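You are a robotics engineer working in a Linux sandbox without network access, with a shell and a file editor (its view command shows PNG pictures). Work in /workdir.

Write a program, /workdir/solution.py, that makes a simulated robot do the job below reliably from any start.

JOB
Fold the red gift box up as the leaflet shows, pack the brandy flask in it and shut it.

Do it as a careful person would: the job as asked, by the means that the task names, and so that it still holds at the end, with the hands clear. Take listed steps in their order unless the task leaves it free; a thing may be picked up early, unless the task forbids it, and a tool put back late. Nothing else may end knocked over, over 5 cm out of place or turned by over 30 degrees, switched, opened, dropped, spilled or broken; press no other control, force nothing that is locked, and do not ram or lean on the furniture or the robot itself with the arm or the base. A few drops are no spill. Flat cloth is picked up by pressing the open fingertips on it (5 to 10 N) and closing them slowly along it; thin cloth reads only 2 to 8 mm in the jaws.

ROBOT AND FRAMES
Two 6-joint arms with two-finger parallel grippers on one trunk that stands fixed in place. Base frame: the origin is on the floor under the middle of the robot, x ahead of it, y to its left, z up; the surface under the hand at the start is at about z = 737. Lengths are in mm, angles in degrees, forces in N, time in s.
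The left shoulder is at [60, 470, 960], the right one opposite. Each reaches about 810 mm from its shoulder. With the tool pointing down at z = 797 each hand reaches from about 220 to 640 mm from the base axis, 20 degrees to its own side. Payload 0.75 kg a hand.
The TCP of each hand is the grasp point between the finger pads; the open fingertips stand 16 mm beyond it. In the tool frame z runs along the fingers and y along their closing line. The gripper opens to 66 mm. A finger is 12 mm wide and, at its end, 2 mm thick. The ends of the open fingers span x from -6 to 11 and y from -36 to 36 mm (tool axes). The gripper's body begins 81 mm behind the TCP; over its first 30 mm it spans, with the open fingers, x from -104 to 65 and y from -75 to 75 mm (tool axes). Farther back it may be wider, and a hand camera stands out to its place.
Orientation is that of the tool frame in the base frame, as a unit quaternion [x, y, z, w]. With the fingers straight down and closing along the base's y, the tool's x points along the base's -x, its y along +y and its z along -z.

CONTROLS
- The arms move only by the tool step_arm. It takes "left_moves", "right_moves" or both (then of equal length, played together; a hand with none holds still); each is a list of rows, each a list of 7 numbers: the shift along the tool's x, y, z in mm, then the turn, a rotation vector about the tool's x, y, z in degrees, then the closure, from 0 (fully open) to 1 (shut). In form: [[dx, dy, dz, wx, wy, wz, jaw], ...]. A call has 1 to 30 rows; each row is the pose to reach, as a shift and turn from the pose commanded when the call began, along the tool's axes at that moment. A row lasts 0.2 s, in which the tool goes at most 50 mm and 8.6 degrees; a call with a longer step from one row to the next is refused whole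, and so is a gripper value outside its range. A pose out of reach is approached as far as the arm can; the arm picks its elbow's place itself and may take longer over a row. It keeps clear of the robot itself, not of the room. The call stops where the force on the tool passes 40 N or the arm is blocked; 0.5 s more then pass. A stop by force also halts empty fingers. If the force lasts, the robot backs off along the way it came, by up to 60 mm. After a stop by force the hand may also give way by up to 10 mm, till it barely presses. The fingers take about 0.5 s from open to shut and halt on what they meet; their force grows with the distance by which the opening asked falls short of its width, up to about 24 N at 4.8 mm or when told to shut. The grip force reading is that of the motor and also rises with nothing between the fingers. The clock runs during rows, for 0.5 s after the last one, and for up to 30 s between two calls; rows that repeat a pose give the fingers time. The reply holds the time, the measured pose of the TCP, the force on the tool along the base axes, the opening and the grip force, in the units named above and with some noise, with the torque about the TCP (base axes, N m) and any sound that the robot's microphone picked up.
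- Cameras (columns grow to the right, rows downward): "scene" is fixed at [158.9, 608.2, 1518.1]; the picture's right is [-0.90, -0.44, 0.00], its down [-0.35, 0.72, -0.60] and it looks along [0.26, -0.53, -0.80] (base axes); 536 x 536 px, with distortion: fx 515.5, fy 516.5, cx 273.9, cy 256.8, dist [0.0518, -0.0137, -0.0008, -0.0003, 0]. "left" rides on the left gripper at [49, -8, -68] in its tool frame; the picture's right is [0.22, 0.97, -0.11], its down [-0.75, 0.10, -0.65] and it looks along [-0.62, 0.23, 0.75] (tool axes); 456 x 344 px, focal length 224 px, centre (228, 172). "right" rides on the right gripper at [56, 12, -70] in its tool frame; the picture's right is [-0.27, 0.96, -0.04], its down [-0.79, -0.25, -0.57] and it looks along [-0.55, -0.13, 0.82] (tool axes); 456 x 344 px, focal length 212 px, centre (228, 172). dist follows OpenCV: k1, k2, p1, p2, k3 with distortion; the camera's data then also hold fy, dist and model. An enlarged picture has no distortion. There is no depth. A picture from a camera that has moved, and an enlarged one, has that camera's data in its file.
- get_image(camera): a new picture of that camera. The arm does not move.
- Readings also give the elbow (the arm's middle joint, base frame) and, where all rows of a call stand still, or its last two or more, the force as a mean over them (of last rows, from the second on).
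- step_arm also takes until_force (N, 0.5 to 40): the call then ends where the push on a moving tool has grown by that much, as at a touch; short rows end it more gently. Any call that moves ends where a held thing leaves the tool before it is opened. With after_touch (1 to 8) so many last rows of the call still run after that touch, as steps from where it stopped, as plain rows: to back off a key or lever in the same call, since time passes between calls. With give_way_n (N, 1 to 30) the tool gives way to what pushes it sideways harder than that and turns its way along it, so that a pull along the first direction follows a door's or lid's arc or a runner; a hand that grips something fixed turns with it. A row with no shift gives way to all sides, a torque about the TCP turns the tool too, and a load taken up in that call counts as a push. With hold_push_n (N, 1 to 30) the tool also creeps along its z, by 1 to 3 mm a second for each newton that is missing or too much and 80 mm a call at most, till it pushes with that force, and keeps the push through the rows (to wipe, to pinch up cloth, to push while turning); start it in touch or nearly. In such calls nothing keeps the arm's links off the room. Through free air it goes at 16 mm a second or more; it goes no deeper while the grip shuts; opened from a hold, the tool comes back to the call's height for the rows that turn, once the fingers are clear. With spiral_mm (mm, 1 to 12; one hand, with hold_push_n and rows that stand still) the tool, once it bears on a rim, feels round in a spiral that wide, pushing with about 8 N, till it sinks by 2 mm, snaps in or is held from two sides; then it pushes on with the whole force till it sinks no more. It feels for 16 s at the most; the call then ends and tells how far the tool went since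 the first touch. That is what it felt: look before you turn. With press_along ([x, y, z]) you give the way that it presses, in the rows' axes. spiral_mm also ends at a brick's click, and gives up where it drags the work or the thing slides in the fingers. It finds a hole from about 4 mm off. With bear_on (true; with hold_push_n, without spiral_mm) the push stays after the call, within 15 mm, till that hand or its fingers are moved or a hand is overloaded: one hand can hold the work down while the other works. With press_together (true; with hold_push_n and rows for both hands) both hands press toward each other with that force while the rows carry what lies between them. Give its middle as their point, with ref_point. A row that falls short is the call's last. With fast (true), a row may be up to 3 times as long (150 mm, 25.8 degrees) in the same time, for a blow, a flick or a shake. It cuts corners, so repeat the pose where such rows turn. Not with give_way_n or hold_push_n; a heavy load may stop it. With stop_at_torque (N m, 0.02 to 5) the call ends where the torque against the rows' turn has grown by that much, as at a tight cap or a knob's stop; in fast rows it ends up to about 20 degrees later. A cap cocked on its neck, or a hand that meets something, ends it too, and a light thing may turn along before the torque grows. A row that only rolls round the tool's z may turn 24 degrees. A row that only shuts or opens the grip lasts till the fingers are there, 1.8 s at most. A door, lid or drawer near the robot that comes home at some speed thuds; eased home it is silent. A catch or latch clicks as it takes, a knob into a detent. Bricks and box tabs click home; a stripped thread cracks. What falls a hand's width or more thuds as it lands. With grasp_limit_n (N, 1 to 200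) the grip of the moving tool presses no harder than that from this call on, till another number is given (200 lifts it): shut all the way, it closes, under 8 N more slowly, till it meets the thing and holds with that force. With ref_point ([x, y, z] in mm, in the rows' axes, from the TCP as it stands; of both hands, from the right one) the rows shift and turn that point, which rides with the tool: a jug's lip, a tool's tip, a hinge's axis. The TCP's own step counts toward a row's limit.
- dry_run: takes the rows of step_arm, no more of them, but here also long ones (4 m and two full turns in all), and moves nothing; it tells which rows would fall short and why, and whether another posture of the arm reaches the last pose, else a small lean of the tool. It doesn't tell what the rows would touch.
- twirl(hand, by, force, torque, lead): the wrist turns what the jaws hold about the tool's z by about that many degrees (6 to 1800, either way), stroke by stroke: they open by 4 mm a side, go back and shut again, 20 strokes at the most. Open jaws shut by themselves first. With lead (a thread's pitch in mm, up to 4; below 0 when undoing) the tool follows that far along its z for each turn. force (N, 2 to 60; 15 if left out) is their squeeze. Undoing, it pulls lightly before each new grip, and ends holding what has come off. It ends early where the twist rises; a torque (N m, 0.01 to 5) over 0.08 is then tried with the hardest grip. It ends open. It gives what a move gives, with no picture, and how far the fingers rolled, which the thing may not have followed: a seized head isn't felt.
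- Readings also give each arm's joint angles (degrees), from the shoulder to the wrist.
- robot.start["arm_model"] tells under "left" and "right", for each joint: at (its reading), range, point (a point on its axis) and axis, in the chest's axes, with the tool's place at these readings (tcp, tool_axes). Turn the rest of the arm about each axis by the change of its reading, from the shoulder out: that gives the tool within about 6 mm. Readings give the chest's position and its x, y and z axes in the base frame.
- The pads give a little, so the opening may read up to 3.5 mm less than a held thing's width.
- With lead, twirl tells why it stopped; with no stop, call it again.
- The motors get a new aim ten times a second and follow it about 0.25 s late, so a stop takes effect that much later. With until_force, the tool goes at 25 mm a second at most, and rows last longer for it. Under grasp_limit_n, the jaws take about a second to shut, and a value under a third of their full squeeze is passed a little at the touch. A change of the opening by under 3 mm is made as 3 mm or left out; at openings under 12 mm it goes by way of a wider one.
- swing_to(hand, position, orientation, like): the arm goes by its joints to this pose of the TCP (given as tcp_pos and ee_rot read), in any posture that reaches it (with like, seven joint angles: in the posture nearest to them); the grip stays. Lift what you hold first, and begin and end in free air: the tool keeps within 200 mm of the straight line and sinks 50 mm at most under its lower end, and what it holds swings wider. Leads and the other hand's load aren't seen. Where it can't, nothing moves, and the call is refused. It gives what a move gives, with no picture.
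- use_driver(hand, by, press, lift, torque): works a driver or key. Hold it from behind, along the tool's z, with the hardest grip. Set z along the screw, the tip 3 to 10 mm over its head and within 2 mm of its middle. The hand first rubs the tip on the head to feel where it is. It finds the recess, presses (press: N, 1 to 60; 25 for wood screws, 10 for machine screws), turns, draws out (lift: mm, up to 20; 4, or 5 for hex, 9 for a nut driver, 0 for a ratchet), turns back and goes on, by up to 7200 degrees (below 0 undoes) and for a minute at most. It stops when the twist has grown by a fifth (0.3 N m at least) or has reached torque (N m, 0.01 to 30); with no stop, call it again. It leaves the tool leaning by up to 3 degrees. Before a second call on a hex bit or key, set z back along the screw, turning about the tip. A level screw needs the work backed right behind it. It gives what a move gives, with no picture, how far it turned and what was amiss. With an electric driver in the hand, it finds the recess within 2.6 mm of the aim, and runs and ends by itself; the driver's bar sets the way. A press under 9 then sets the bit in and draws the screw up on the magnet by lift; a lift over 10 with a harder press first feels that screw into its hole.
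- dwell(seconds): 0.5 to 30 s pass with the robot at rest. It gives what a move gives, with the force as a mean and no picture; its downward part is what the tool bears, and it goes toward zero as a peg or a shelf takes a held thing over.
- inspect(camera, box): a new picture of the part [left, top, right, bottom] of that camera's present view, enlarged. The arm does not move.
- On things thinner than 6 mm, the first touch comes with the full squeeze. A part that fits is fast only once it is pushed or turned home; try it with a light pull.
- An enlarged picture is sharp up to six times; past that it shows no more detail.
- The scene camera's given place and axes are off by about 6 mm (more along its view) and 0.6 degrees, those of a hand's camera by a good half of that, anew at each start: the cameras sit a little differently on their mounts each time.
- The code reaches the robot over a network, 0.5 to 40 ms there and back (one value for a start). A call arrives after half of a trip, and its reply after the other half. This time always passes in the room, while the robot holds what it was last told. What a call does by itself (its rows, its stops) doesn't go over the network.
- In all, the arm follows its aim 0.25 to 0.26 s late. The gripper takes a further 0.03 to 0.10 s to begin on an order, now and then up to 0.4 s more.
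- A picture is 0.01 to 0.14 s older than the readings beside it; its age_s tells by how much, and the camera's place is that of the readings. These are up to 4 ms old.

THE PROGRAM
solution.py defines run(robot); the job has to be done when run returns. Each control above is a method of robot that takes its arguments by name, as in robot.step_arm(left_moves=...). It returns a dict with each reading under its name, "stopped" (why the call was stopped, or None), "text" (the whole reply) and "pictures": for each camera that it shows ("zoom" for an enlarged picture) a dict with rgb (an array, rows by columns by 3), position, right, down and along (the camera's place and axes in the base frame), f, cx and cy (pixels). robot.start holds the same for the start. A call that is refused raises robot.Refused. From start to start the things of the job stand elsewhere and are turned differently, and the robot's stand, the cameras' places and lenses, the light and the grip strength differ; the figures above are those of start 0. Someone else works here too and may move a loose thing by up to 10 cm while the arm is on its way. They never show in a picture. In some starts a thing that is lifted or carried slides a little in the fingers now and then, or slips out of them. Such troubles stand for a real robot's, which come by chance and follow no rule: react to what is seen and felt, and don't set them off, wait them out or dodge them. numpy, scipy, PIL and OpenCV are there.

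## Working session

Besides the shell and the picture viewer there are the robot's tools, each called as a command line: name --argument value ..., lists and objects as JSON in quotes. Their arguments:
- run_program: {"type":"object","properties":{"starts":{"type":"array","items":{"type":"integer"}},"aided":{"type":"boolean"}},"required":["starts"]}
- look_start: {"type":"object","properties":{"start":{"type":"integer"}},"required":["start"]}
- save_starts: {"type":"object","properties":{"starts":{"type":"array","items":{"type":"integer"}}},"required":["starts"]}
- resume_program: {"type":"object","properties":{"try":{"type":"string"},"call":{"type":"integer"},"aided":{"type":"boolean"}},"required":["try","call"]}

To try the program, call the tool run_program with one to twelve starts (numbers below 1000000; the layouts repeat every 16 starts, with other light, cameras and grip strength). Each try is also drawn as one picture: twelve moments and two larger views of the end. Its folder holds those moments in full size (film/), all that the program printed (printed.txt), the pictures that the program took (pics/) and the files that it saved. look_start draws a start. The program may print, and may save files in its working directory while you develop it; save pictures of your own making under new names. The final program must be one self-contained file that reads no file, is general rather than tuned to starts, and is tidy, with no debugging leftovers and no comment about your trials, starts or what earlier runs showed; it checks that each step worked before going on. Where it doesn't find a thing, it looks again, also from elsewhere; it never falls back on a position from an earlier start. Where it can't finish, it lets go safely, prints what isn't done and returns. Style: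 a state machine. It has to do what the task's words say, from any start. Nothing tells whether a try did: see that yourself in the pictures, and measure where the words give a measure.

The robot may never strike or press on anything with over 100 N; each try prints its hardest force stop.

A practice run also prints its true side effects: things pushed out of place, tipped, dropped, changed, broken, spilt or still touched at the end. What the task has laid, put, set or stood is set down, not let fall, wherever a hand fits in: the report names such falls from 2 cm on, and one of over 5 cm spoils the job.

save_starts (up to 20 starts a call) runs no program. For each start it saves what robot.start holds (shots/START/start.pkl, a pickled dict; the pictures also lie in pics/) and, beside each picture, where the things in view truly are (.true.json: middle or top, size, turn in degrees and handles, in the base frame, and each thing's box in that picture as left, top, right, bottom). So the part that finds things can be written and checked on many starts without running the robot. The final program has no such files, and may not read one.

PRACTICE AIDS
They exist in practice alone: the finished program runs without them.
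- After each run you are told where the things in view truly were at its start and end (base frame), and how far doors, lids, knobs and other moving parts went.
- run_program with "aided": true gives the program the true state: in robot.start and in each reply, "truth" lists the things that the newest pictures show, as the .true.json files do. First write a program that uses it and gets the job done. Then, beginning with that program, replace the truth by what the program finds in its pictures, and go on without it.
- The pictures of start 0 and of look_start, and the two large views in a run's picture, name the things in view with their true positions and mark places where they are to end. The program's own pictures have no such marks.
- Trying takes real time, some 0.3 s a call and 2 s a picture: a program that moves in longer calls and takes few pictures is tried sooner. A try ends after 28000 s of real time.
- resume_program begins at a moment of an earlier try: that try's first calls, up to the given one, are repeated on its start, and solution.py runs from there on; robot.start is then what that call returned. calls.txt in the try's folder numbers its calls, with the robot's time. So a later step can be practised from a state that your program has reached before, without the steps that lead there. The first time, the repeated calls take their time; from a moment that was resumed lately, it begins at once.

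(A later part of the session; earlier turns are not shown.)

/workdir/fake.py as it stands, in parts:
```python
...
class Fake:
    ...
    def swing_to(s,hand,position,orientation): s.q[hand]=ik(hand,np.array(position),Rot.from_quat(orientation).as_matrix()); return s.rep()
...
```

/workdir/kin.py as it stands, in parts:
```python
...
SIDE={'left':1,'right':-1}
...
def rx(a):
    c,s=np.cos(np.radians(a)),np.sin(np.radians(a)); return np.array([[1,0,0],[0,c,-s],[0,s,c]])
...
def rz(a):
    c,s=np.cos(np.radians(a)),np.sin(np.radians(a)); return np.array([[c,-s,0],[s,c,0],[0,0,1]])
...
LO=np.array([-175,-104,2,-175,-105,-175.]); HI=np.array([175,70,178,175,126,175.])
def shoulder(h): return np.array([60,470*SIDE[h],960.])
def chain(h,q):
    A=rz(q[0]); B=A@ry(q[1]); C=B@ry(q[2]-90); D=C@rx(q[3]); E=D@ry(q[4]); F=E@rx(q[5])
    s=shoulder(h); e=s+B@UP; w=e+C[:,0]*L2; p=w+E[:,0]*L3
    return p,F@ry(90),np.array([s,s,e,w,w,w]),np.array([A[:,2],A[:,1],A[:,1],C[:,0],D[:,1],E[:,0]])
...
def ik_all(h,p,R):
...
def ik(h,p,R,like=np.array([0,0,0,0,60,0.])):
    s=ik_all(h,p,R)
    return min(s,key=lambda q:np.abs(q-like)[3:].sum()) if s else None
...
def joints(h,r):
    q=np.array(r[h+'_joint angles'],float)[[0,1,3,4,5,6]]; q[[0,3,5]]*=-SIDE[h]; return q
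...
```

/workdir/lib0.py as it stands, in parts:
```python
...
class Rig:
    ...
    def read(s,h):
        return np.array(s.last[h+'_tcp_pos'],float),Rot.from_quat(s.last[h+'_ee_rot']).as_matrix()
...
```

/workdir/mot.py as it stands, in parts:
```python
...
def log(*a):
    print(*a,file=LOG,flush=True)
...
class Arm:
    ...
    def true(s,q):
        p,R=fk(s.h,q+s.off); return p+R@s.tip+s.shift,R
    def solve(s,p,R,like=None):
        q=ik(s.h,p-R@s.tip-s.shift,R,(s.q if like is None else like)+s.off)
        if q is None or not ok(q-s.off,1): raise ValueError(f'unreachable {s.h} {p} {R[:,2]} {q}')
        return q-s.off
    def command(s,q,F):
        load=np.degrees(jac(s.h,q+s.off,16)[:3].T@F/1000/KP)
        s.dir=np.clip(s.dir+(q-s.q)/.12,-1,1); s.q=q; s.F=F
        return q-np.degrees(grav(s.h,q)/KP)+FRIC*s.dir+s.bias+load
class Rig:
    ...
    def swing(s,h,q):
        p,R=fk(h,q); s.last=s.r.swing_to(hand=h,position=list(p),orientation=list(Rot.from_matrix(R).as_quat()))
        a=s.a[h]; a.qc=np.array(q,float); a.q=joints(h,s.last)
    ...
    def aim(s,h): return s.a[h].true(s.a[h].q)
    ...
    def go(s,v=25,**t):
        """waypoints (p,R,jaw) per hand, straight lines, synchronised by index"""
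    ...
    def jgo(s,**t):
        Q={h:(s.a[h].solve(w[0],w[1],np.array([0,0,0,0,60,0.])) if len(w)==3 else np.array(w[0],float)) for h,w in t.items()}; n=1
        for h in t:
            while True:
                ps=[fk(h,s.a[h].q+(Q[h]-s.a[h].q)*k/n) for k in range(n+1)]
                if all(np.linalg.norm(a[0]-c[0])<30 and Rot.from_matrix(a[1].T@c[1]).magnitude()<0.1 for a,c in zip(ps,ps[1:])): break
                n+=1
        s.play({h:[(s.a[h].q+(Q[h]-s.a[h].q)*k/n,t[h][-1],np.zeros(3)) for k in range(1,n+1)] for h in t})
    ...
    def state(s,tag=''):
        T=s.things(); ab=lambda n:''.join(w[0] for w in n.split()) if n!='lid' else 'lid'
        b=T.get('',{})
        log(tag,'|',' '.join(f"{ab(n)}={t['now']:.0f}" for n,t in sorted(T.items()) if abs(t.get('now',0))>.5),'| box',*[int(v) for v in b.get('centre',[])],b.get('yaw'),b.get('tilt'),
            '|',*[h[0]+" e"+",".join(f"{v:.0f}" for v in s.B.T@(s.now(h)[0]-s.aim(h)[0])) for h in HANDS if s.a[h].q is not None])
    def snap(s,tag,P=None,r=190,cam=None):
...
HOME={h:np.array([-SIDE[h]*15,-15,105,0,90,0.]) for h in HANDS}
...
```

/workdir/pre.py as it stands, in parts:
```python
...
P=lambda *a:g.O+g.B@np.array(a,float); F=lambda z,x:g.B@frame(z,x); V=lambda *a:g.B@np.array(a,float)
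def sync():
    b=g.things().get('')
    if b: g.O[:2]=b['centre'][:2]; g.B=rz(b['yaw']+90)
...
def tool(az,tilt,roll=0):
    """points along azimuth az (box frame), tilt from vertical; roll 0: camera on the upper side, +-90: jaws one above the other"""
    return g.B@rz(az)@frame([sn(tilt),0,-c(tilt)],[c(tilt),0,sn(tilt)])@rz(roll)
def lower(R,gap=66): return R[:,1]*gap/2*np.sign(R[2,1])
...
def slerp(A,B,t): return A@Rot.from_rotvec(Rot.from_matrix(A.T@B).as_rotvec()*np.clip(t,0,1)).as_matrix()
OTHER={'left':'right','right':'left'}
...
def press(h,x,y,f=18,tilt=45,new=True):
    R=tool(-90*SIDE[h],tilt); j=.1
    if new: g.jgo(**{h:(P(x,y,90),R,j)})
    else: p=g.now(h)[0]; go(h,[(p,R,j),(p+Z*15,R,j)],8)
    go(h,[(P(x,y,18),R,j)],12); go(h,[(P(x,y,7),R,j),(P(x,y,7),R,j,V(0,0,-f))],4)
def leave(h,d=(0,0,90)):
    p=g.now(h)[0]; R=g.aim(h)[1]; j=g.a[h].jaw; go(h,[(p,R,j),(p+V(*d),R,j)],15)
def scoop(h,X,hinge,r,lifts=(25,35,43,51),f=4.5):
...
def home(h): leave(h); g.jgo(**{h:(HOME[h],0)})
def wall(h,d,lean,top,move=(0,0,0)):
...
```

```bash
cd /workdir && cat mot.py pre.py exp.py fake.py mk.sh show.sh
```

```text
LOG=open('log.txt','w'); DATA=open('data.txt','w')
def log(*a):
    print(*a,file=LOG,flush=True)
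KP=np.array([43,265,227,78,37,10.4]); FRIC=np.array([.24,.72,.42,.12,.08,.33])
def grav(h,a):
    p,R,o,ax=chain(h,a)
    vs=np.array([(o[2]-o[1])/300,(o[3]-o[2])/300,R[:,2],R[:,0]])
    G=ax@np.cross(vs,[0,0,-1.]).T; G[2:,0]=0; G[3:,1]=0
    return G@[4.5,1.9,0.6,-0.04]
class Arm:
    def __init__(s,h):
        s.h=h; s.off=np.zeros(6); s.shift=np.zeros(3); s.tip=np.array([2.,0,16]); s.jaw=0.
        s.q=None; s.qc=None; s.dir=np.zeros(6); s.bias=np.zeros(6); s.F=np.zeros(3)
    def true(s,q):
        p,R=fk(s.h,q+s.off); return p+R@s.tip+s.shift,R
    def solve(s,p,R,like=None):
        q=ik(s.h,p-R@s.tip-s.shift,R,(s.q if like is None else like)+s.off)
        if q is None or not ok(q-s.off,1): raise ValueError(f'unreachable {s.h} {p} {R[:,2]} {q}')
        return q-s.off
    def command(s,q,F):
        load=np.degrees(jac(s.h,q+s.off,16)[:3].T@F/1000/KP)
        s.dir=np.clip(s.dir+(q-s.q)/.12,-1,1); s.q=q; s.F=F
        return q-np.degrees(grav(s.h,q)/KP)+FRIC*s.dir+s.bias+load
class Rig:
    def __init__(s,robot):
        s.r=robot; s.last=robot.start; s.a={h:Arm(h) for h in HANDS}; s.shots=[]; s.cam=robot.get_image(camera='scene')['pictures']['scene']
    def swing(s,h,q):
        p,R=fk(h,q); s.last=s.r.swing_to(hand=h,position=list(p),orientation=list(Rot.from_matrix(R).as_quat()))
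        a=s.a[h]; a.qc=np.array(q,float); a.q=joints(h,s.last)
    def now(s,h):
        q=joints(h,s.last); p,R=s.a[h].true(q); return p+pose(h,s.last)[0]-fk(h,q)[0],R
    def aim(s,h): return s.a[h].true(s.a[h].q)
    def force(s,h): return np.array(s.last[h+'_ft_force'])
    def play(s,paths,**kw):
        n=max(len(p) for p in paths.values())
        for h in paths: s.a[h].q=joints(h,s.last)
        cm={h:[(s.a[h].command(q,F),j) for q,j,F in p+[p[-1]]*(n-len(p))] for h,p in paths.items()}
        for i in range(0,n,20):
            arg={}
            for h in cm:
                a=s.a[h]; p0,R0=fk(h,a.qc); rows=[]
                for q,j in cm[h][i:i+20]:
                    p,R=fk(h,q); rows.append([*map(float,R0.T@(p-p0)),*map(float,Rot.from_matrix(R0.T@R).as_rotvec(degrees=True)),float(j)])
                arg[h+'_moves']=rows; a.qc=q; a.jaw=j
            s.last=s.r.step_arm(**arg,**kw)
            for h in cm: print(SIDE[h],*s.a[h].qc,*joints(h,s.last),*s.a[h].F,*s.force(h),file=DATA,flush=True)
            ex=[l for l in s.last['text'].split('\n') if not l.startswith(('left_','right_','chest','time','left joints','right joints'))]
            if ex: log('  TEXT',ex)
            if 'out of reach' in s.last['text']: raise RuntimeError('short')
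            if s.last['stopped']: raise RuntimeError(s.last['stopped'])
    def go(s,v=25,**t):
        """waypoints (p,R,jaw) per hand, straight lines, synchronised by index"""
        paths={h:[] for h in t}; cur={h:(*s.aim(h),s.a[h].jaw,s.a[h].q,s.a[h].F) for h in t}
        for i in range(max(map(len,t.values()))):
            W={h:(*t[h][min(i,len(t[h])-1)],np.zeros(3)) for h in t}
            rv={h:Rot.from_matrix(cur[h][1].T@W[h][1]).as_rotvec() for h in t}
            n=int(np.ceil(max(1,*[max(np.linalg.norm(W[h][0]-cur[h][0])/v,np.linalg.norm(rv[h])/.125,np.linalg.norm(W[h][3]-cur[h][4])/2) for h in t])))
            for h in t:
                p,R,j,q,F=cur[h]
                for k in range(1,n+1):
                    q=s.a[h].solve(p+(W[h][0]-p)*k/n,R@Rot.from_rotvec(rv[h]*k/n).as_matrix(),q); paths[h].append((q,j+(W[h][2]-j)*k/n,F+(W[h][3]-F)*k/n))
                cur[h]=(np.array(W[h][0],float),W[h][1],W[h][2],q,W[h][3])
        s.play(paths)
    def jgo(s,**t):
        Q={h:(s.a[h].solve(w[0],w[1],np.array([0,0,0,0,60,0.])) if len(w)==3 else np.array(w[0],float)) for h,w in t.items()}; n=1
        for h in t:
            while True:
                ps=[fk(h,s.a[h].q+(Q[h]-s.a[h].q)*k/n) for k in range(n+1)]
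                if all(np.linalg.norm(a[0]-c[0])<30 and Rot.from_matrix(a[1].T@c[1]).magnitude()<0.1 for a,c in zip(ps,ps[1:])): break
                n+=1
        s.play({h:[(s.a[h].q+(Q[h]-s.a[h].q)*k/n,t[h][-1],np.zeros(3)) for k in range(1,n+1)] for h in t})
    def trim(s,*hs):
        for h in hs:
            a=s.a[h]; a.bias+=(a.q-joints(h,s.last))*.7
        s.play({h:[(s.a[h].q,s.a[h].jaw,s.a[h].F)] for h in hs})
    def things(s): return {t['name'].replace('red gift box','').strip():t for t in s.last['truth']}
    def state(s,tag=''):
        T=s.things(); ab=lambda n:''.join(w[0] for w in n.split()) if n!='lid' else 'lid'
        b=T.get('',{})
        log(tag,'|',' '.join(f"{ab(n)}={t['now']:.0f}" for n,t in sorted(T.items()) if abs(t.get('now',0))>.5),'| box',*[int(v) for v in b.get('centre',[])],b.get('yaw'),b.get('tilt'),
            '|',*[h[0]+" e"+",".join(f"{v:.0f}" for v in s.B.T@(s.now(h)[0]-s.aim(h)[0])) for h in HANDS if s.a[h].q is not None])
    def snap(s,tag,P=None,r=190,cam=None):
        if cam and P is not None:
            c=s.r.start['pictures'][cam]; p,R=pose(cam,s.r.start); u=project(c,p+R@np.array(P,float))[0]
            s.last={**s.last,**s.r.inspect(camera=cam,box=[int(v) for v in (u[0]-r,u[1]-r*.75,u[0]+r,u[1]+r*.75)])}; im=(255*(s.last['pictures']['zoom']['rgb']/255)**.6).astype('uint8')
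        elif cam: s.last={**s.last,**s.r.get_image(camera=cam)}; im=s.last['pictures'][cam]['rgb']
        else: s.last={**s.last,**zoom(s.r,s.cam,s.O+[0,0,40] if P is None else P,r)}; im=s.last['pictures']['zoom']['rgb']
        k=400/max(im.shape[:2]); im=cv2.resize(im[...,::-1],None,fx=k,fy=k,interpolation=cv2.INTER_AREA); im=im[max(0,im.shape[0]//2-160):][:320]; o=np.zeros((320,400,3),'uint8'); o[:im.shape[0],:im.shape[1]]=im
        cv2.putText(o,tag,(4,16),0,.55,(255,0,0),2); s.shots.append(o); s.state(tag)
        S=s.shots+[o*0]*(-len(s.shots)%4); cv2.imwrite('sheet.png',np.vstack([np.hstack(S[i:i+4]) for i in range(0,len(S),4)]))
HOME={h:np.array([-SIDE[h]*15,-15,105,0,90,0.]) for h in HANDS}
def setup1(robot):
    g=Rig(robot)
    g.a['left'].off[:]=[1.05,-.37,.15,-2.95,1.16,-3.55]; g.a['left'].shift[:]=[3.5,1,-1.9]
    g.a['right'].off[:]=[-2.22,-.08,-.05,6.37,.85,-4.6]; g.a['right'].shift[:]=[.7,-4.5,.4]
    g.O=np.array([386,-28,742.]); g.B=rz(-14.1); g.dims=(188,98,45.2)
    return g
c=lambda a:np.cos(np.radians(a)); sn=lambda a:np.sin(np.radians(a)); Z=np.array([0,0,1.])
def begin(robot):
    global g,L,W,H
    g=setup1(robot); L,W,H=g.dims
    for h in HANDS: g.swing(h,HOME[h])
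P=lambda *a:g.O+g.B@np.array(a,float); F=lambda z,x:g.B@frame(z,x); V=lambda *a:g.B@np.array(a,float)
def sync():
    b=g.things().get('')
    if b: g.O[:2]=b['centre'][:2]; g.B=rz(b['yaw']+90)
def run(robot):
    begin(robot)
    try: main(robot)
    except Exception as e:
        import traceback; log(traceback.format_exc()[-700:])
def tool(az,tilt,roll=0):
    """points along azimuth az (box frame), tilt from vertical; roll 0: camera on the upper side, +-90: jaws one above the other"""
    return g.B@rz(az)@frame([sn(tilt),0,-c(tilt)],[c(tilt),0,sn(tilt)])@rz(roll)
def lower(R,gap=66): return R[:,1]*gap/2*np.sign(R[2,1])
def clear():
    A={h:(*g.now(h),g.last[h+'_finger_gap']) for h in HANDS}
    return round(min(hand_dist(*A['left'],hand_points(*A['right'])),hand_dist(*A['right'],hand_points(*A['left']))))
def slerp(A,B,t): return A@Rot.from_rotvec(Rot.from_matrix(A.T@B).as_rotvec()*np.clip(t,0,1)).as_matrix()
OTHER={'left':'right','right':'left'}
def go(h,ws,v=25): g.go(v=v,**{h:ws})
def press(h,x,y,f=18,tilt=45,new=True):
    R=tool(-90*SIDE[h],tilt); j=.1
    if new: g.jgo(**{h:(P(x,y,90),R,j)})
    else: p=g.now(h)[0]; go(h,[(p,R,j),(p+Z*15,R,j)],8)
    go(h,[(P(x,y,18),R,j)],12); go(h,[(P(x,y,7),R,j),(P(x,y,7),R,j,V(0,0,-f))],4)
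def leave(h,d=(0,0,90)):
    p=g.now(h)[0]; R=g.aim(h)[1]; j=g.a[h].jaw; go(h,[(p,R,j),(p+V(*d),R,j)],15)
def scoop(h,X,hinge,r,lifts=(25,35,43,51),f=4.5):
    s=SIDE[h]; R=tool(-90*s,55,90*s); o=lower(R); Q=lambda y,z:P(X,s*y,z)+o; E=hinge+r
    g.jgo(**{h:(Q(E+10,70),R,0)}); go(h,[(Q(E+6,12),R,0)],10); g.trim(h)
    for top in (*lifts,None):
        go(h,[(Q(E+5,1),R,0),(Q(E+5,1),R,0,V(0,0,-2)),(Q(E,1),R,0,V(0,-s*f,-1)),(Q(E-3,1),R,0,V(0,-s*f,0))],3)
        y=s*(g.B.T@(g.now(h)[0]-o-g.O))[1]; g.state(f'push {y-E:.1f}')
        if y<E-8 or not g.last["truth"]: return R
        if top is None: raise ValueError('not under')
        pt=lambda a,f,r=r:(Q(hinge+r*c(a),1+r*sn(a)),R,0,V(0,-s*f*c(a),-f*sn(a)))
        go(h,[pt(a,f) for a in np.linspace(3,top,8)],4); g.state(f' lift{top}')
        go(h,[pt(top,0),pt(top,0,r+10),(Q(E+8,8),R,0)],6); g.state(' rel')
A=lambda n:g.things().get(n,{'now':-99})['now']
def stiff(h):
    a=g.a[h]; J=jac(h,a.q+a.off,16)[:3]; return np.linalg.inv(J@np.diag(1/KP)@J.T/1000)
def servo(h,ws,fmax=10,gain=.7,F0=None,tags={}):
    Fv=g.a[h].F.copy() if F0 is None else F0
    for i,w in enumerate(ws):
        go(h,[(*w,Fv)],8)
        if i in tags: g.state(f'{tags[i]} F{g.B.T@Fv}')
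        Fv=Fv+gain*stiff(h)@(g.aim(h)[0]-g.now(h)[0]); Fv*=min(1,fmax/np.linalg.norm(Fv))
def home(h): leave(h); g.jgo(**{h:(HOME[h],0)})
def wall(h,d,lean,top,move=(0,0,0)):
    s=SIDE[h]; o=OTHER[h]; e=L/2-3.1; r=27; Y=e-12
    press(o,d*50,s*10,20); sync()
    R0=scoop(h,d*(W/2+19),e,W/2-4.2,(28,28,28,33),6.5); sg=np.sign(R0[2,1])
    Q=lambda x,y,z,*f:(P(d*(W/2+x),s*y,z)+lower(R0),R0,0,V(*(f or (0,0,0))))
    go(h,[Q(22,e+30,3)],5)
    press(o,0,-s*(L/2+H+25),12,30,new=False); sync()
    go(h,[Q(r,e+15,6),Q(r,e+3,9),Q(r,e-6,6,0,-s,0),Q(r,Y,8,0,-s*.5,0)],4); g.state('under')
    def local(a):
        up=np.array([d*c(a),0,sn(a)]); z=-(up*c(lean)+np.array([0,s,0])*sn(lean)); y=sg*np.array([-d*sn(a),0,c(a)]); return np.column_stack([np.cross(y,z),y,z])
    piv=np.array([0,-s*(L/2+.75*H),1.5])
    def pt(a,psi,gap,R=None,dz=0):
        T=rx(s*psi); R=g.B@T@local(a) if R is None else R
        return (P(*(piv+T@(np.array([d*(W/2+r*c(a)),s*Y,1.5+r*sn(a)])-piv)))+Z*dz+R[:,1]*sg*(gap-3)/2,R,1-gap/66 if gap>4 else 1)
    R1=pt(0,22,66)[1]
    go(h,[pt(0,psi,66,slerp(R0,R1,(psi-4)/18)) for psi in range(4,23,2)],8); g.state('lifted')
    go(h,[pt(0,22,k) for k in (50,35,20,8,3,3,3)],10); g.snap(f"pinch {g.last[h+'_finger_gap']} {g.last[h+'_gripper_force']}",cam=o)
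    leave(o,(0,-s*40,100))
    go(h,[pt(a,22*(1-a/50),3,dz=a) for a in range(5,51,5)],10); g.state('50')
    go(h,[pt(60,0,3,dz=25),pt(70,0,3,dz=0)],10); g.state('70')
    O,B=g.O.copy(),g.B.copy(); ws=[]
    for t in np.linspace(0,1,6): g.O=O+np.r_[move[:2],0]*t; g.B=rz(move[2]*t)@B; ws.append(pt(70,0,3,dz=2))
    go(h,ws,15); g.state('moved')
    go(h,[pt(a,0,3,dz=-3) for a in np.linspace(75,top,8)],10); g.last=g.r.dwell(seconds=5); g.snap('top',cam=o)
    a=top*.6-4
    go(h,[pt(b,0,3,dz=-2) for b in np.linspace(top,a,8)]+[(*pt(a,0,3)[:2],.7)]*3,10)
    p,R=g.aim(h); go(h,[(p-R[:,2]*110,R,.7)],15); g.snap('out',cam=h); sync()
def main(robot):
    wall('left',-1,45,120,(-30,90,14))
    wall('left',1,52,115)
"""offline dry run of solution.py: checks reach, beam, table and hand-hand clearance"""
import runpy,pickle,sys,numpy as np
S=runpy.run_path('solution.py',run_name='x'); G=S['run'].__globals__
from kin import *
class Fake:
    class Refused(Exception): pass
    def __init__(s):
        s.start=pickle.load(open('shots/1/start.pkl','rb')); s.q={h:joints(h,s.start) for h in HANDS}; s.j={h:0 for h in HANDS}; s.n=0
    def rep(s):
        r={'text':'time','stopped':None,'truth':[],'pictures':{**s.start['pictures'],'zoom':s.start['pictures']['scene']}}
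        for h in HANDS:
            q=s.q[h]+np.degrees(G['grav'](h,s.q[h])/G['KP']); p,R=fk(h,q); q=q.copy(); q[[0,3,5]]*=-SIDE[h]
            r.update({h+'_tcp_pos':p,h+'_ee_rot':Rot.from_matrix(R).as_quat(),h+'_joint angles':np.insert(q,2,0),h+'_finger_gap':66*(1-s.j[h]),h+'_gripper_force':0,h+'_ft_force':[0,0,0]})
        return r
    def swing_to(s,hand,position,orientation): s.q[hand]=ik(hand,np.array(position),Rot.from_quat(orientation).as_matrix()); return s.rep()
    def step_arm(s,**k):
        for h in HANDS:
            p,R=fk(h,s.q[h])
            for r in k.get(h+'_moves',[]): s.q[h]=ik(h,p+R@r[:3],R@Rot.from_rotvec(r[3:6],degrees=True).as_matrix(),s.q[h]); s.j[h]=r[6]
        return s.rep()
    def get_image(s,**k): return s.rep()
    inspect=dwell=get_image
play=G['Rig'].play
def checked(g,paths,**kw):
    n=max(map(len,paths.values())); worst={}
    for i in range(n):
        A={}
        for h in HANDS:
            q,j=(paths[h][min(i,len(paths[h])-1)][:2] if h in paths else (g.a[h].q,g.a[h].jaw)); A[h]=(*g.a[h].true(q),66*(1-j))
            P=G['hand_points'](*A[h]); up=lambda k,v:worst.__setitem__(k,min(worst.get(k,1e9),v))
            up(h[0]+'table',P[:225,2].min()-g.O[2]); up(h[0]+'beam',np.hypot(np.maximum(P[:,0]-178,0),np.maximum(abs(P[:,2]-814.5)-24.5,0)).min()); up(h[0]+'q4',abs(q[4])-8)
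        up('hands',min(G['hand_dist'](*A[a],G['hand_points'](*A[b])) for a,b in (HANDS,HANDS[::-1])))
    bad={k:round(v) for k,v in worst.items() if v<8}
    if bad: G['log']('   !!',bad)
    return play(g,paths,**kw)
G['Rig'].play=checked
G['Rig'].state=lambda g,tag='':G['log'](tag)
S['run'](Fake()); print(' ; '.join(open('log.txt').read().split('\n')))
cat kin.py model.py mot.py pre.py exp.py > solution.py
rm -f dbg/sheet.png; d=$(ls -d runs/* | tail -1); echo $d; cat $d/log.txt | tail -${1:-60}; cp $d/sheet.png dbg/sheet.png 2>/dev/null
```

View /workdir/start0/pics/000_scene.png

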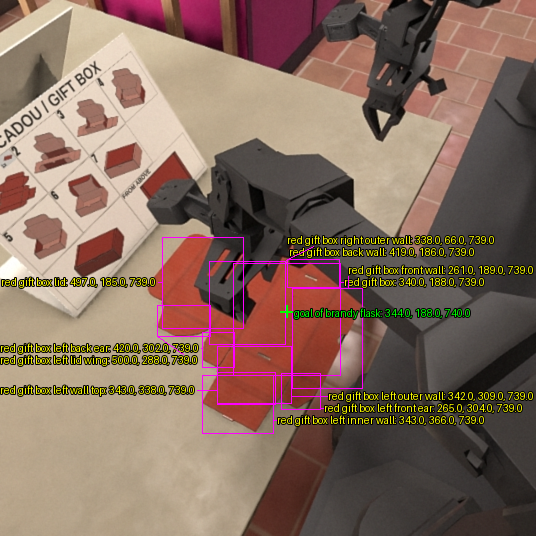

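```bash
cd /workdir && ls dbg runs runs/024_start1 && cat vis0.py && python -c "
import json
t=json.load(open('shots/1/pics/000_scene.true.json'))
print(json.dumps(t)[:3500])"; cat runs/024_start1/log.txt | tail -40
```

```text
dbg:
a.png
b.png
calfit.pkl
rect1.png
scenes0.png
scenes1.png
sheet.png

runs:
002_start1
003_start1
004_start1
004_start14
005_start1
006_start1
007_start8
008_start1
009_start1
010_start1
011_start1
012_start1
013_start1
014_start1
015_start1
016_start1
017_start1
018_start1
019_start1
020_start1
021_start1
022_start1
023_start1
024_start1

runs/024_start1:
calls.txt
film
film.png
log.txt
pics
printed.txt
sheet.png
solution.py
from kin import *
from scipy.ndimage import map_coordinates
def half_outline(L,W,H):
    l,w=L/2,W/2; e=l-3.1; el=w-4.2; o=l+H; i=o+6.7+H-2.7
    d=w+H; ld=W-2.7; g=l-10.8; gw=H-9.8; t=l-15.8; te=d+ld+H-6
    ear=[(w+3.8,e),(w+3.8,e+el-3.5),(w+7.8,e+el),(w+0.63*H,e+el),(w+H-3.4,e+el/2),(w+H-1.8,e)]
    P=[(-d+11,0),(-d+9.5,5.5),(-d+5.5,9.8),(-d,11.5),(-d,e)]+[(-x,y) for x,y in ear[::-1]]
    side=[(w+.5,e),(w+1.6,l+6),(w+1.6,o),(w-2.4,o),(w-5.8,i)]
    P+=[(-x,y) for x,y in side]+side[::-1]+ear+[(d,e),(d+1,g),(d+3.3,g)]
    P+=[(d+3.3+a*ld,g+b*gw) for a,b in ((.012,.16),(.047,.35),(.11,.51),(.195,.68),(.42,1),(.755,1))]+[(d+ld-6.5,g),(d+ld,g),(d+ld+1,t)]
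    P+=[(te-22+22*np.sin(a),t-22+22*np.cos(a)) for a in np.radians([0,22,45,68,90])]+[(te,0)]
    return np.array(P)
def outline(L,W,H):
    P=half_outline(L,W,H); return np.vstack([P,(P*[1,-1])[-2:0:-1]])
_n=np.linalg.norm(np.roll(outline(185,102,50),-1,0)-outline(185,102,50),axis=1)
IDX=np.concatenate([[i]*int(n//7) for i,n in enumerate(_n)]).astype(int)
FR=np.concatenate([(np.arange(int(n//7))+.5)/max(1,int(n//7)) for n in _n])
def samples(L,W,H):
    P=outline(L,W,H); D=np.roll(P,-1,0)-P; S=P[IDX]+D[IDX]*FR[:,None]; T=D[IDX]/np.linalg.norm(D[IDX],axis=1)[:,None]
    return np.c_[S,0*FR],np.c_[T,0*FR]
def redness(rgb):
    f=cv2.GaussianBlur(rgb.astype('float32'),(0,0),0.7)
    return (f[...,0]-f[...,1])/(f[...,0]+f[...,1]+20),f
def edges(c,f,P,T,N,rad):
    """find the red->table edge along the normals"""
    u=project(c,P); t=project(c,P+T)-u; t/=np.linalg.norm(t,axis=1)[:,None]; n=t[:,::-1]*[1,-1]
    n*=np.sign(((project(c,P+N)-u)*n).sum(1))[:,None]
    k=np.arange(-rad-3,rad+3.1,.5); pts=u[:,None]+n[:,None]*k[None,:,None]
    v=np.stack([map_coordinates(f[...,i],[pts[...,1],pts[...,0]],order=1,cval=0) for i in range(2)],-1)
    r=(v[...,0]-v[...,1])/(v[...,0]+v[...,1]+20); g=v[...,1]
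    sc=(g[:,7:-5]-g[:,5:-7])*((r[:,:-12]>.25)&(r[:,12:]<.2)&(g[:,12:]>g[:,:-12]*1.3))
    j=sc.argmax(1); good=(sc.max(1)>4)&((P-c['position'])@c['along']>20)
    jj=np.clip(j,1,sc.shape[1]-2); ar=np.arange(len(j)); gr=g[:,7:-5]-g[:,5:-7]
    a,b,cc=gr[ar,jj-1],gr[ar,jj],gr[ar,jj+1]; off=np.clip(.5*(a-cc)/np.minimum(a-2*b+cc,-1e-6),-1,1)
    return u+n*(k[jj+6]+.5*off)[:,None],n,good
def moved(c,x,about):
    R=Rot.from_rotvec(x[3:6],degrees=True).as_matrix(); d=dict(c)
    d['position']=about+R@(c['position']-about)+x[:3]
    for k in('right','down','along'): d[k]=R@c[k]
    return d
def fit_cam(c,B,dims,about,rads=(30,20,12,6,3,3),free=False):
    f=redness(c['rgb'])[1]; x=np.r_[np.zeros(6),dims]
    def geo(x):
        S,T=samples(*x[6:9]); R=rz(B[3]); return S@R.T+B[:3],T@R.T,(T@rz(90).T)@R.T
    for rad in rads:
        e,n,g=edges(moved(c,x,about),f,*geo(x),rad)
        res=lambda x:np.r_[((project(moved(c,x,about),geo(x)[0][g])-e[g])*n[g]).sum(1),x[:3]/20,x[3:6]/10,(x[6:]-dims)*(.01 if free else 100)]
        r=least_squares(res,x,loss='cauchy',f_scale=rad/4); x=r.x
    return x,g.sum(),np.median(np.abs(r.fun[:-9])),geo(x)[0],np.sqrt(np.diag(np.linalg.inv(r.jac.T@r.jac)))[:6]*.7
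{"time_s": 0.0, "things": [{"name": "red gift box", "centre": [386.0, -28.0, 744.0], "size": [188.0, 98.0, 3.0], "yaw": -104.0, "tilt": 0, "foot_top_z": [742.0, 745.0], "box": [184, 295, 302, 414]}, {"name": "brandy flask", "centre": [417.0, -240.0, 755.0], "size": [127.0, 54.0, 25.0], "yaw": -163.0, "tilt": 0, "foot_top_z": [742.0, 767.0], "box": [334, 378, 396, 468]}, {"name": "red gift box inside", "top": [390.0, -29.0, 745.0], "size": [144.0, 71.0], "yaw": -104.0}, {"name": "red gift box left front ear", "centre": [345.0, 97.0, 744.0], "handles": [[352.0, 113.0, 744.0]], "moves": "turns", "axis": [0.97, -0.24, 0.0], "pivot": [338.0, 77.0, 744.0], "now": -0.0, "shut_open": [90.0, 0.0], "box": [156, 304, 184, 333]}, {"name": "red gift box left outer wall", "centre": [414.0, 85.0, 744.0], "moves": "turns", "axis": [0.97, -0.24, 0.0], "pivot": [409.0, 63.0, 744.0], "now": -0.0, "shut_open": [90.0, 0.0], "box": [171, 277, 239, 320]}, {"name": "red gift box left wall top", "centre": [420.0, 110.0, 744.0], "moves": "turns", "axis": [0.97, -0.24, 0.0], "pivot": [420.0, 107.0, 744.0], "now": 0.0, "shut_open": [90.0, 0.0], "box": [173, 275, 225, 300]}, {"name": "red gift box left inner wall", "centre": [426.0, 134.0, 744.0], "handles": [[430.0, 148.0, 744.0]], "moves": "turns", "axis": [0.97, -0.24, 0.0], "pivot": [421.0, 113.0, 744.0], "now": 0.0, "shut_open": [90.0, 0.0], "box": [163, 259, 222, 298]}, {"name": "red gift box front wall", "centre": [317.0, -11.0, 744.0], "moves": "turns", "axis": [0.24, 0.97, 0.0], "pivot": [338.0, -16.0, 744.0], "now": 0.0, "shut_open": [90.0, 0.0], "box": [160, 322, 241, 428]}, {"name": "red gift box left back ear", "centre": [481.0, 63.0, 744.0], "handles": [[482.0, 80.0, 744.0]], "moves": "turns", "axis": [0.97, -0.24, 0.0], "pivot": [478.0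, 42.0, 744.0], "now": 0.0, "shut_open": [90.0, 0.0], "box": [230, 272, 263, 296]}, {"name": "red gift box back wall", "centre": [456.0, -46.0, 744.0], "moves": "turns", "axis": [-0.24, -0.97, 0.0], "pivot": [434.0, -40.0, 744.0], "now": -0.0, "shut_open": [90.0, 0.0], "box": [240, 285, 325, 381]}, {"name": "red gift box left lid wing", "centre": [548.0, 33.0, 744.0], "handles": [[561.0, 43.0, 744.0]], "moves": "turns", "axis": [0.97, -0.24, 0.0], "pivot": [542.0, 18.0, 744.0], "now": 0.0, "shut_open": [90.0, 0.0], "box": [266, 257, 311, 288]}, {"name": "red gift box right inner wall", "centre": [346.0, -191.0, 744.0], "handles": [[342.0, -205.0, 744.0]], "moves": "turns", "axis": [-0.97, 0.24, 0.0], "pivot": [351.0, -170.0, 744.0], "now": 0.0, "shut_open": [90.0, 0.0], "box": [262, 410, 334, 467]}, {"name": "red gift box right front ear", "centre": [291.0, -120.0, 744.0], "handles": [[290.0, -137.0, 744.0]], "moves": "turns", "axis": [-0.97, 0.24, 0.0], "pivot": [294.0, -99.0, 744.0], "now": -0.0, "shut_open": [90.0, 0.0], "box": [215, 412, 254, 447]}, {"name": "red gift box right back ear", "centre": [427.0, -154.0, 744.0], "handles": [[420.0, -169.0, 744.0]], "moves": "turns", "axis": [-0.97, 0.24, 0.0], "pivot": [434.0, -134.0, 744.0], "now": 0.0, "shut_open": [90.0, 0.0], "box": [302, 368, 332, 403]}, {"name": "red gift box right wall top", "centre": [352.0, -167.0, 744.0], "moves": "turns", "axis": [-0.97, 0.24, 0.0], "pivot": [352.0, -163.0, 744.0], "now": 0.0, "shut_open": [90.0, 0.0], "box": [260, 407, 318, 442]}, {"name": "red gift box right outer wall", "centre": [358.0, -142.0, 744.0], "moves": "turns", "axis": [-0.97, 0.24, 0.0], "pivot": [363.0, -120.0, 74
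sq70 22 56.2 53.8 0.0 | fw=16 lfe=20 | box 412 -28 744 -104.0 0 | l e-0,-0,1 r e2,1,1
sq90 28 49.4 47.0 0.0 | fw=16 lfe=20 | box 412 -28 744 -104.0 0 | l e-0,-0,1 r e2,1,1
sq100 31 45.6 46.7 0.0 | fw=16 lfe=20 | box 414 -27 744 -104.0 0 | l e-0,-0,1 r e2,2,1
sq110 33 41.5 39.0 0.1 | fw=16 lfe=20 | box 414 -27 744 -104.0 0 | l e-0,-0,1 r e4,2,1
sq120 34 37.2 38.7 0.2 | fw=16 lfe=20 | box 415 -27 744 -104.0 0 | l e-0,-0,1 r e3,2,2
sq135 34 30.7 27.8 0.0 | fw=16 lfe=20 | box 414 -27 744 -104.0 0 | l e-0,-0,1 r e4,2,0
sq150 30 24.4 22.7 0.1 | fw=16 lfe=20 | box 414 -27 744 -104.0 0 | l e-0,-0,1 r e4,2,1
held | fw=16 lfe=20 | box 414 -27 744 -104.0 0 | l e-0,-0,1 r e4,2,1
rel | fw=16 lfe=20 | box 415 -28 744 -104.0 0 | l e-0,-0,1 r e3,-2,-2
push -0.9 | fw=16 lfe=20 | box 416 -27 744 -104.0 0 | l e2,2,2 r e0,1,-1
 lift28 | fw=16 lbe=12 lfe=20 | box 416 -27 744 -104.0 0 | l e-3,3,-9 r e0,1,-1
 rel | fw=16 lfe=20 | box 416 -27 744 -104.0 0 | l e1,-2,2 r e0,2,-1
push -1.0 | fw=16 lfe=20 | box 416 -27 744 -104.0 0 | l e1,2,2 r e0,1,-1
 lift28 | fw=16 lbe=14 lfe=20 | box 416 -27 744 -104.0 0 | l e-3,2,-8 r e0,1,-1
 rel | fw=16 lfe=20 | box 416 -27 744 -104.0 0 | l e-1,-1,1 r e0,2,-1
push -1.0 | fw=16 lfe=20 | box 416 -27 744 -104.0 0 | l e1,2,2 r e1,1,-1
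 lift28 | fw=16 lbe=11 lfe=20 | box 416 -27 744 -104.0 0 | l e-3,3,-10 r e1,1,-1
 rel | fw=16 lfe=20 | box 416 -27 744 -104.0 0 | l e0,-2,0 r e0,1,-1
push -1.1 | fw=16 lbe=1 lfe=20 | box 416 -27 744 -104.0 0 | l e-0,2,2 r e1,1,-1
 lift33 | fw=16 lbe=16 lfe=20 | box 416 -27 744 -104.0 0 | l e-4,3,-8 r e1,1,-1
 rel | fw=16 lbe=2 lfe=20 | box 416 -27 744 -104.0 0 | l e0,-2,2 r e1,1,-1
push -22.3 | fw=16 lbe=18 lfe=20 | box 416 -27 744 -104.0 0 | l e-9,-19,3 r e1,1,-1
wedge | bw=8 fw=16 lbe=36 lfe=20 rbe=1 row=1 | box 416 -27 744 -105.0 0 | l e-1,1,-5 r e0,1,-0
  TEXT ['stops so far: 1, the hardest at 40 N', 'stopped in row 1 (left hand): the force on the tool passed its limit at 40 N (the readings are from after the stop); the commanded pose is now the measured one']
olution.py", line 277, in main
    R0=crack(1)
  File "solution.py", line 253, in crack
    go('left',[Q(33,0,12,0,-3,f)],5)
    ~~^^^^^^^^^^^^^^^^^^^^^^^^^^^^^^
  File "solution.py", line 215, in go
    def go(h,ws,v=25): g.go(v=v,**{h:ws})
                       ~~~~^^^^^^^^^^^^^^
  File "solution.py", line 157, in go
    s.play(paths)
    ~~~~~~^^^^^^^
  File "solution.py", line 144, in play
    if s.last['stopped']: raise RuntimeError(s.last['stopped'])
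                          ^^^^^^^^^^^^^^^^^^^^^^^^^^^^^^^^^^^^^
RuntimeError: stopped in row 1 (left hand): the force on the tool passed its limit at 40 N (the readings are from after the stop); the commanded pose is now the measured one
```

```bash
cd /workdir && python - <<'E'
import re
s=open('mot.py').read()
s=s.replace("""orientation=list(Rot.from_matrix(R).as_quat()))
""","""orientation=list(Rot.from_matrix(R).as_quat()),like=[float(v) for v in np.insert(q*np.where([1,0,0,1,0,1],-SIDE[h],1),2,0)])
""")
s=s.replace("""    def trim(s,*hs):""","""    def margin(s,h,ws,q):
        a=s.a[h]; m=99; p,R=a.true(q)
        for w in ws:
            rv=Rot.from_matrix(R.T@w[1]).as_rotvec(); n=int(1+np.linalg.norm(rv)/.1+np.linalg.norm(w[0]-p)/30)
            for k in range(1,n+1):
                try: q=a.solve(p+(w[0]-p)*k/n,R@Rot.from_rotvec(rv*k/n).as_matrix(),q)
                except ValueError: return -1
                m=min(m,(q-LO).min(),(HI-q).min(),abs(q[4]))
            p,R=w[:2]
        return m
    def enter(s,h,ws):
        a=s.a[h]; p,R,j=ws[0][:3]; Q=[q-a.off for q in ik_all(h,p-R@a.tip-a.shift,R)]
        M=[s.margin(h,ws,q) for q in Q]; q=Q[int(M[1]>min(M[0],20) and M[0]<20)]
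        if max(M)<12: log('  margins',np.array(M))
        if q[4]*a.q[4]<0 or abs(q-a.q)[3:].max()>100: s.swing(h,a.command(q,np.zeros(3)))
        s.jgo(**{h:(q,j)})
    def trim(s,*hs):""")
open('mot.py','w').write(s)
s=open('pre.py').read()
s=s.replace("def scoop(h,X,hinge,r,lifts=(25,35,43,51),f=4.5):\n    s=SIDE[h]; R=tool(-90*s,55,90*s)","def scoop(h,X,hinge,r,lifts=(25,35,43,51),f=4.5,R=None,later=[]):\n    s=SIDE[h]; R=tool(-90*s,55,90*s) if R is None else R")
s=s.replace("g.jgo(**{h:(Q(E+10,70),R,0)}); go(h,[(Q(E+6,12),R,0)],10)","g.enter(h,[(Q(E+10,100),R,0),(Q(E,0),R),*later]); go(h,[(Q(E+6,12),R,0)],10)")
s=s.replace("def home(h): leave(h); g.jgo(**{h:(HOME[h],0)})","def home(h,up=True):\n    if up: leave(h)\n    g.enter(h,[(*g.a[h].true(HOME[h]),0)])")
s=s.replace("if new: g.jgo(**{h:(P(x,y,90),R,j)})","if new: g.enter(h,[(P(x,y,100),R,j),(P(x,y,0),R)])")
i=s.index('def wall(')
s=s[:i]+'''def wall(h,d,lean,top,move=(0,0,0)):
    s=SIDE[h]; o=OTHER[h]; e=L/2-3.1; r=27; Y=e-12
    press(o,d*55,-s*30,20); sync()
    R0=tool(-90*s,55,-90*s*d); sg=np.sign(R0[2,1])
    def local(a):
        up=np.array([d*c(a),0,sn(a)]); z=-(up*c(lean)+np.array([0,s,0])*sn(lean)); y=sg*np.array([-d*sn(a),0,c(a)]); return np.column_stack([np.cross(y,z),y,z])
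    piv=np.array([0,-s*(L/2+.75*H),1.5])
    def pt(a,psi,gap,R=None,dz=0):
        T=rx(s*psi); R=g.B@T@local(a) if R is None else R
        return (P(*(piv+T@(np.array([d*(W/2+r*c(a)),s*Y,1.5+r*sn(a)])-piv)))+Z*dz+R[:,1]*sg*(gap-3)/2,R,1-gap/66 if gap>4 else 1)
    scoop(h,d*(W/2+19),e,W/2-4.2,(33,33,38,38),6.5,R0,[pt(0,22,66),pt(50,0,3,dz=50),pt(top,0,3)])
    Q=lambda x,y,z,*f:(P(d*(W/2+x),s*y,z)+lower(R0),R0,0,V(*(f or (0,0,0))))
    go(h,[Q(22,e+30,3)],5)
    press(o,0,-s*(L/2+H+25),12,30,new=False); sync()
    go(h,[Q(r,e+15,6),Q(r,e+3,9),Q(r,e-6,6,0,-s,0),Q(r,Y,8,0,-s*.5,0)],4); g.snap('under',cam=h)
    R1=pt(0,22,66)[1]
    go(h,[pt(0,psi,66,slerp(R0,R1,(psi-4)/18)) for psi in range(4,23,2)],8); g.snap('lifted',cam=h)
    go(h,[pt(0,22,k) for k in (50,35,20,8,3,3,3)],10); g.snap(f"pinch {g.last[h+'_finger_gap']} {g.last[h+'_gripper_force']}",cam=h)
    leave(o,(0,-s*40,100))
    go(h,[pt(a,22*(1-a/50),3,dz=a*.6) for a in range(5,51,5)],10); g.snap('50')
    go(h,[pt(60,0,3,dz=15),pt(70,0,3,dz=0)],10); g.state('70')
    O,B=g.O.copy(),g.B.copy(); ws=[]
    for t in np.linspace(0,1,6): g.O=O+np.r_[move[:2],0]*t; g.B=rz(move[2]*t)@B; ws.append(pt(70,0,3,dz=2))
    go(h,ws,15); g.state('moved')
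    go(h,[pt(a,0,3,dz=-3) for a in np.linspace(75,top,8)],10); g.last=g.r.dwell(seconds=5); g.snap('top')
    a=top*.6-4
    go(h,[pt(b,0,3,dz=-2) for b in np.linspace(top,a,8)]+[(*pt(a,0,3)[:2],.7)]*3,10)
    p,R=g.aim(h); go(h,[(p-R[:,2]*110,R,.7)],15); g.snap('out'); sync()
'''
open('pre.py','w').write(s)
s=open('fake.py').read()
s=s.replace("def swing_to(s,hand,position,orientation): s.q[hand]=ik(hand,np.array(position),Rot.from_quat(orientation).as_matrix());","def swing_to(s,hand,position,orientation,like): s.q[hand]=ik(hand,np.array(position),Rot.from_quat(orientation).as_matrix(),joints(hand,{hand+'_joint angles':like}));")
s=s.replace("up(h[0]+'q4',abs(q[4])-8)","up(h[0]+'q4',abs(q[4])-4); up(h[0]+'reach',515-np.linalg.norm(chain(h,q)[2][3]-shoulder(h)))")
open('fake.py','w').write(s)
E
cat > exp.py <<'E'
def main(robot):
    wall('left',1,55,115,(-10,60,14))
    wall('left',-1,55,115)
E
sh mk.sh; python fake.py; python - <<'E'
import json
for i in range(16):
    T={}
    for c in ('scene','left','right'):
        for t in json.load(open(f'/workdir/shots/{i}/pics/000_{c}.true.json'))['things']: T[t['name']]=t
    print(i,[(n[:6],[int(v) for v in t['centre']],int(t['yaw'])) for n,t in T.items() if 'centre' in t and 'yaw' in t], T.get('red gift box',{}).get('size'))
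E
```

```text
  margins [-1 -1] ;    !! {'lreach': 3} ;    !! {'lreach': 0} ;    !! {'lreach': 0} ;    !! {'lreach': -3} ; push -42.2 ;    !! {'lreach': -8} ;    !! {'lreach': -8} ;    !! {'lreach': -8} ;    !! {'lreach': -8} ;    !! {'lreach': -24} ; under ; ^^^^^^^^^^^^^^^^^^^^^^^^^^^^^^^^^^^^^^^^^^^^^^^^^^^^^^^^^^^ ;   File "solution.py", line 233, in go ;     def go(h,ws,v=25): g.go(v=v,**{h:ws}) ;                        ~~~~^^^^^^^^^^^^^^ ;   File "solution.py", line 157, in go ;     q=s.a[h].solve(p+(W[h][0]-p)*k/n,R@Rot.from_rotvec(rv[h]*k/n).as_matrix(),q); paths[h].append((q,j+(W[h][2]-j)*k/n,F+(W[h][3]-F)*k/n)) ;   File "solution.py", line 114, in solve ;     if q is None or not ok(q-s.off,1): raise ValueError(f'unreachable {s.h} {p} {R[:,2]} {q}') ;                                        ^^^^^^^^^^^^^^^^^^^^^^^^^^^^^^^^^^^^^^^^^^^^^^^^^^^^^^^ ; ValueError: unreachable left [473.6  10.8 814. ] [-0.5 -0.7 -0.5] [ -30.4   70.1   36.9  -62.4   83.3 -171.9] ;  ; 
0 [('red gi', [340, 188, 739], -91), ('brandy', [429, -128, 750], 159)] [191.0, 107.0, 3.0]
1 [('red gi', [386, -28, 744], -104), ('brandy', [417, -240, 755], -163)] [188.0, 98.0, 3.0]
2 [('red gi', [344, 239, 746], -71), ('brandy', [519, -239, 757], -21)] [177.0, 111.0, 3.0]
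3 [('red gi', [276, 203, 743], -75), ('brandy', [449, 6, 754], 12)] [176.0, 107.0, 3.0]
4 [('red gi', [289, 98, 745], -99), ('brandy', [391, -246, 756], 98)] [194.0, 111.0, 3.0]
5 [('red gi', [345, 131, 749], -54), ('brandy', [611, -40, 760], -65), ('leafle', [680, 387, 880], -75)] [179.0, 101.0, 3.0]
6 [('red gi', [430, 172, 734], -68), ('brandy', [504, -69, 745], 79)] [188.0, 100.0, 3.0]
7 [('red gi', [256, 6, 746], -129), ('brandy', [244, -251, 757], -52)] [185.0, 95.0, 3.0]
8 [('red gi', [257, 127, 740], -81), ('brandy', [360, -132, 751], -105)] [187.0, 106.0, 3.0]
9 [('red gi', [356, 178, 739], -134), ('brandy', [286, -142, 750], -27)] [178.0, 111.0, 3.0]
10 [('red gi', [320, 106, 735], -48), ('brandy', [334, -264, 746], 29)] [178.0, 106.0, 3.0]
11 [('red gi', [348, 141, 746], -94), ('brandy', [360, -122, 757], 92)] [193.0, 93.0, 3.0]
12 [('red gi', [405, 159, 737], -65), ('brandy', [466, -223, 748], -19)] [179.0, 105.0, 3.0]
13 [('red gi', [325, 136, 743], -106), ('brandy', [273, -199, 754], 48)] [183.0, 101.0, 3.0]
14 [('red gi', [366, 102, 748], -89), ('brandy', [475, -140, 759], 167)] [188.0, 106.0, 3.0]
15 [('red gi', [325, 116, 741], -86), ('brandy', [440, -109, 752], -63)] [190.0, 98.0, 3.0]
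```

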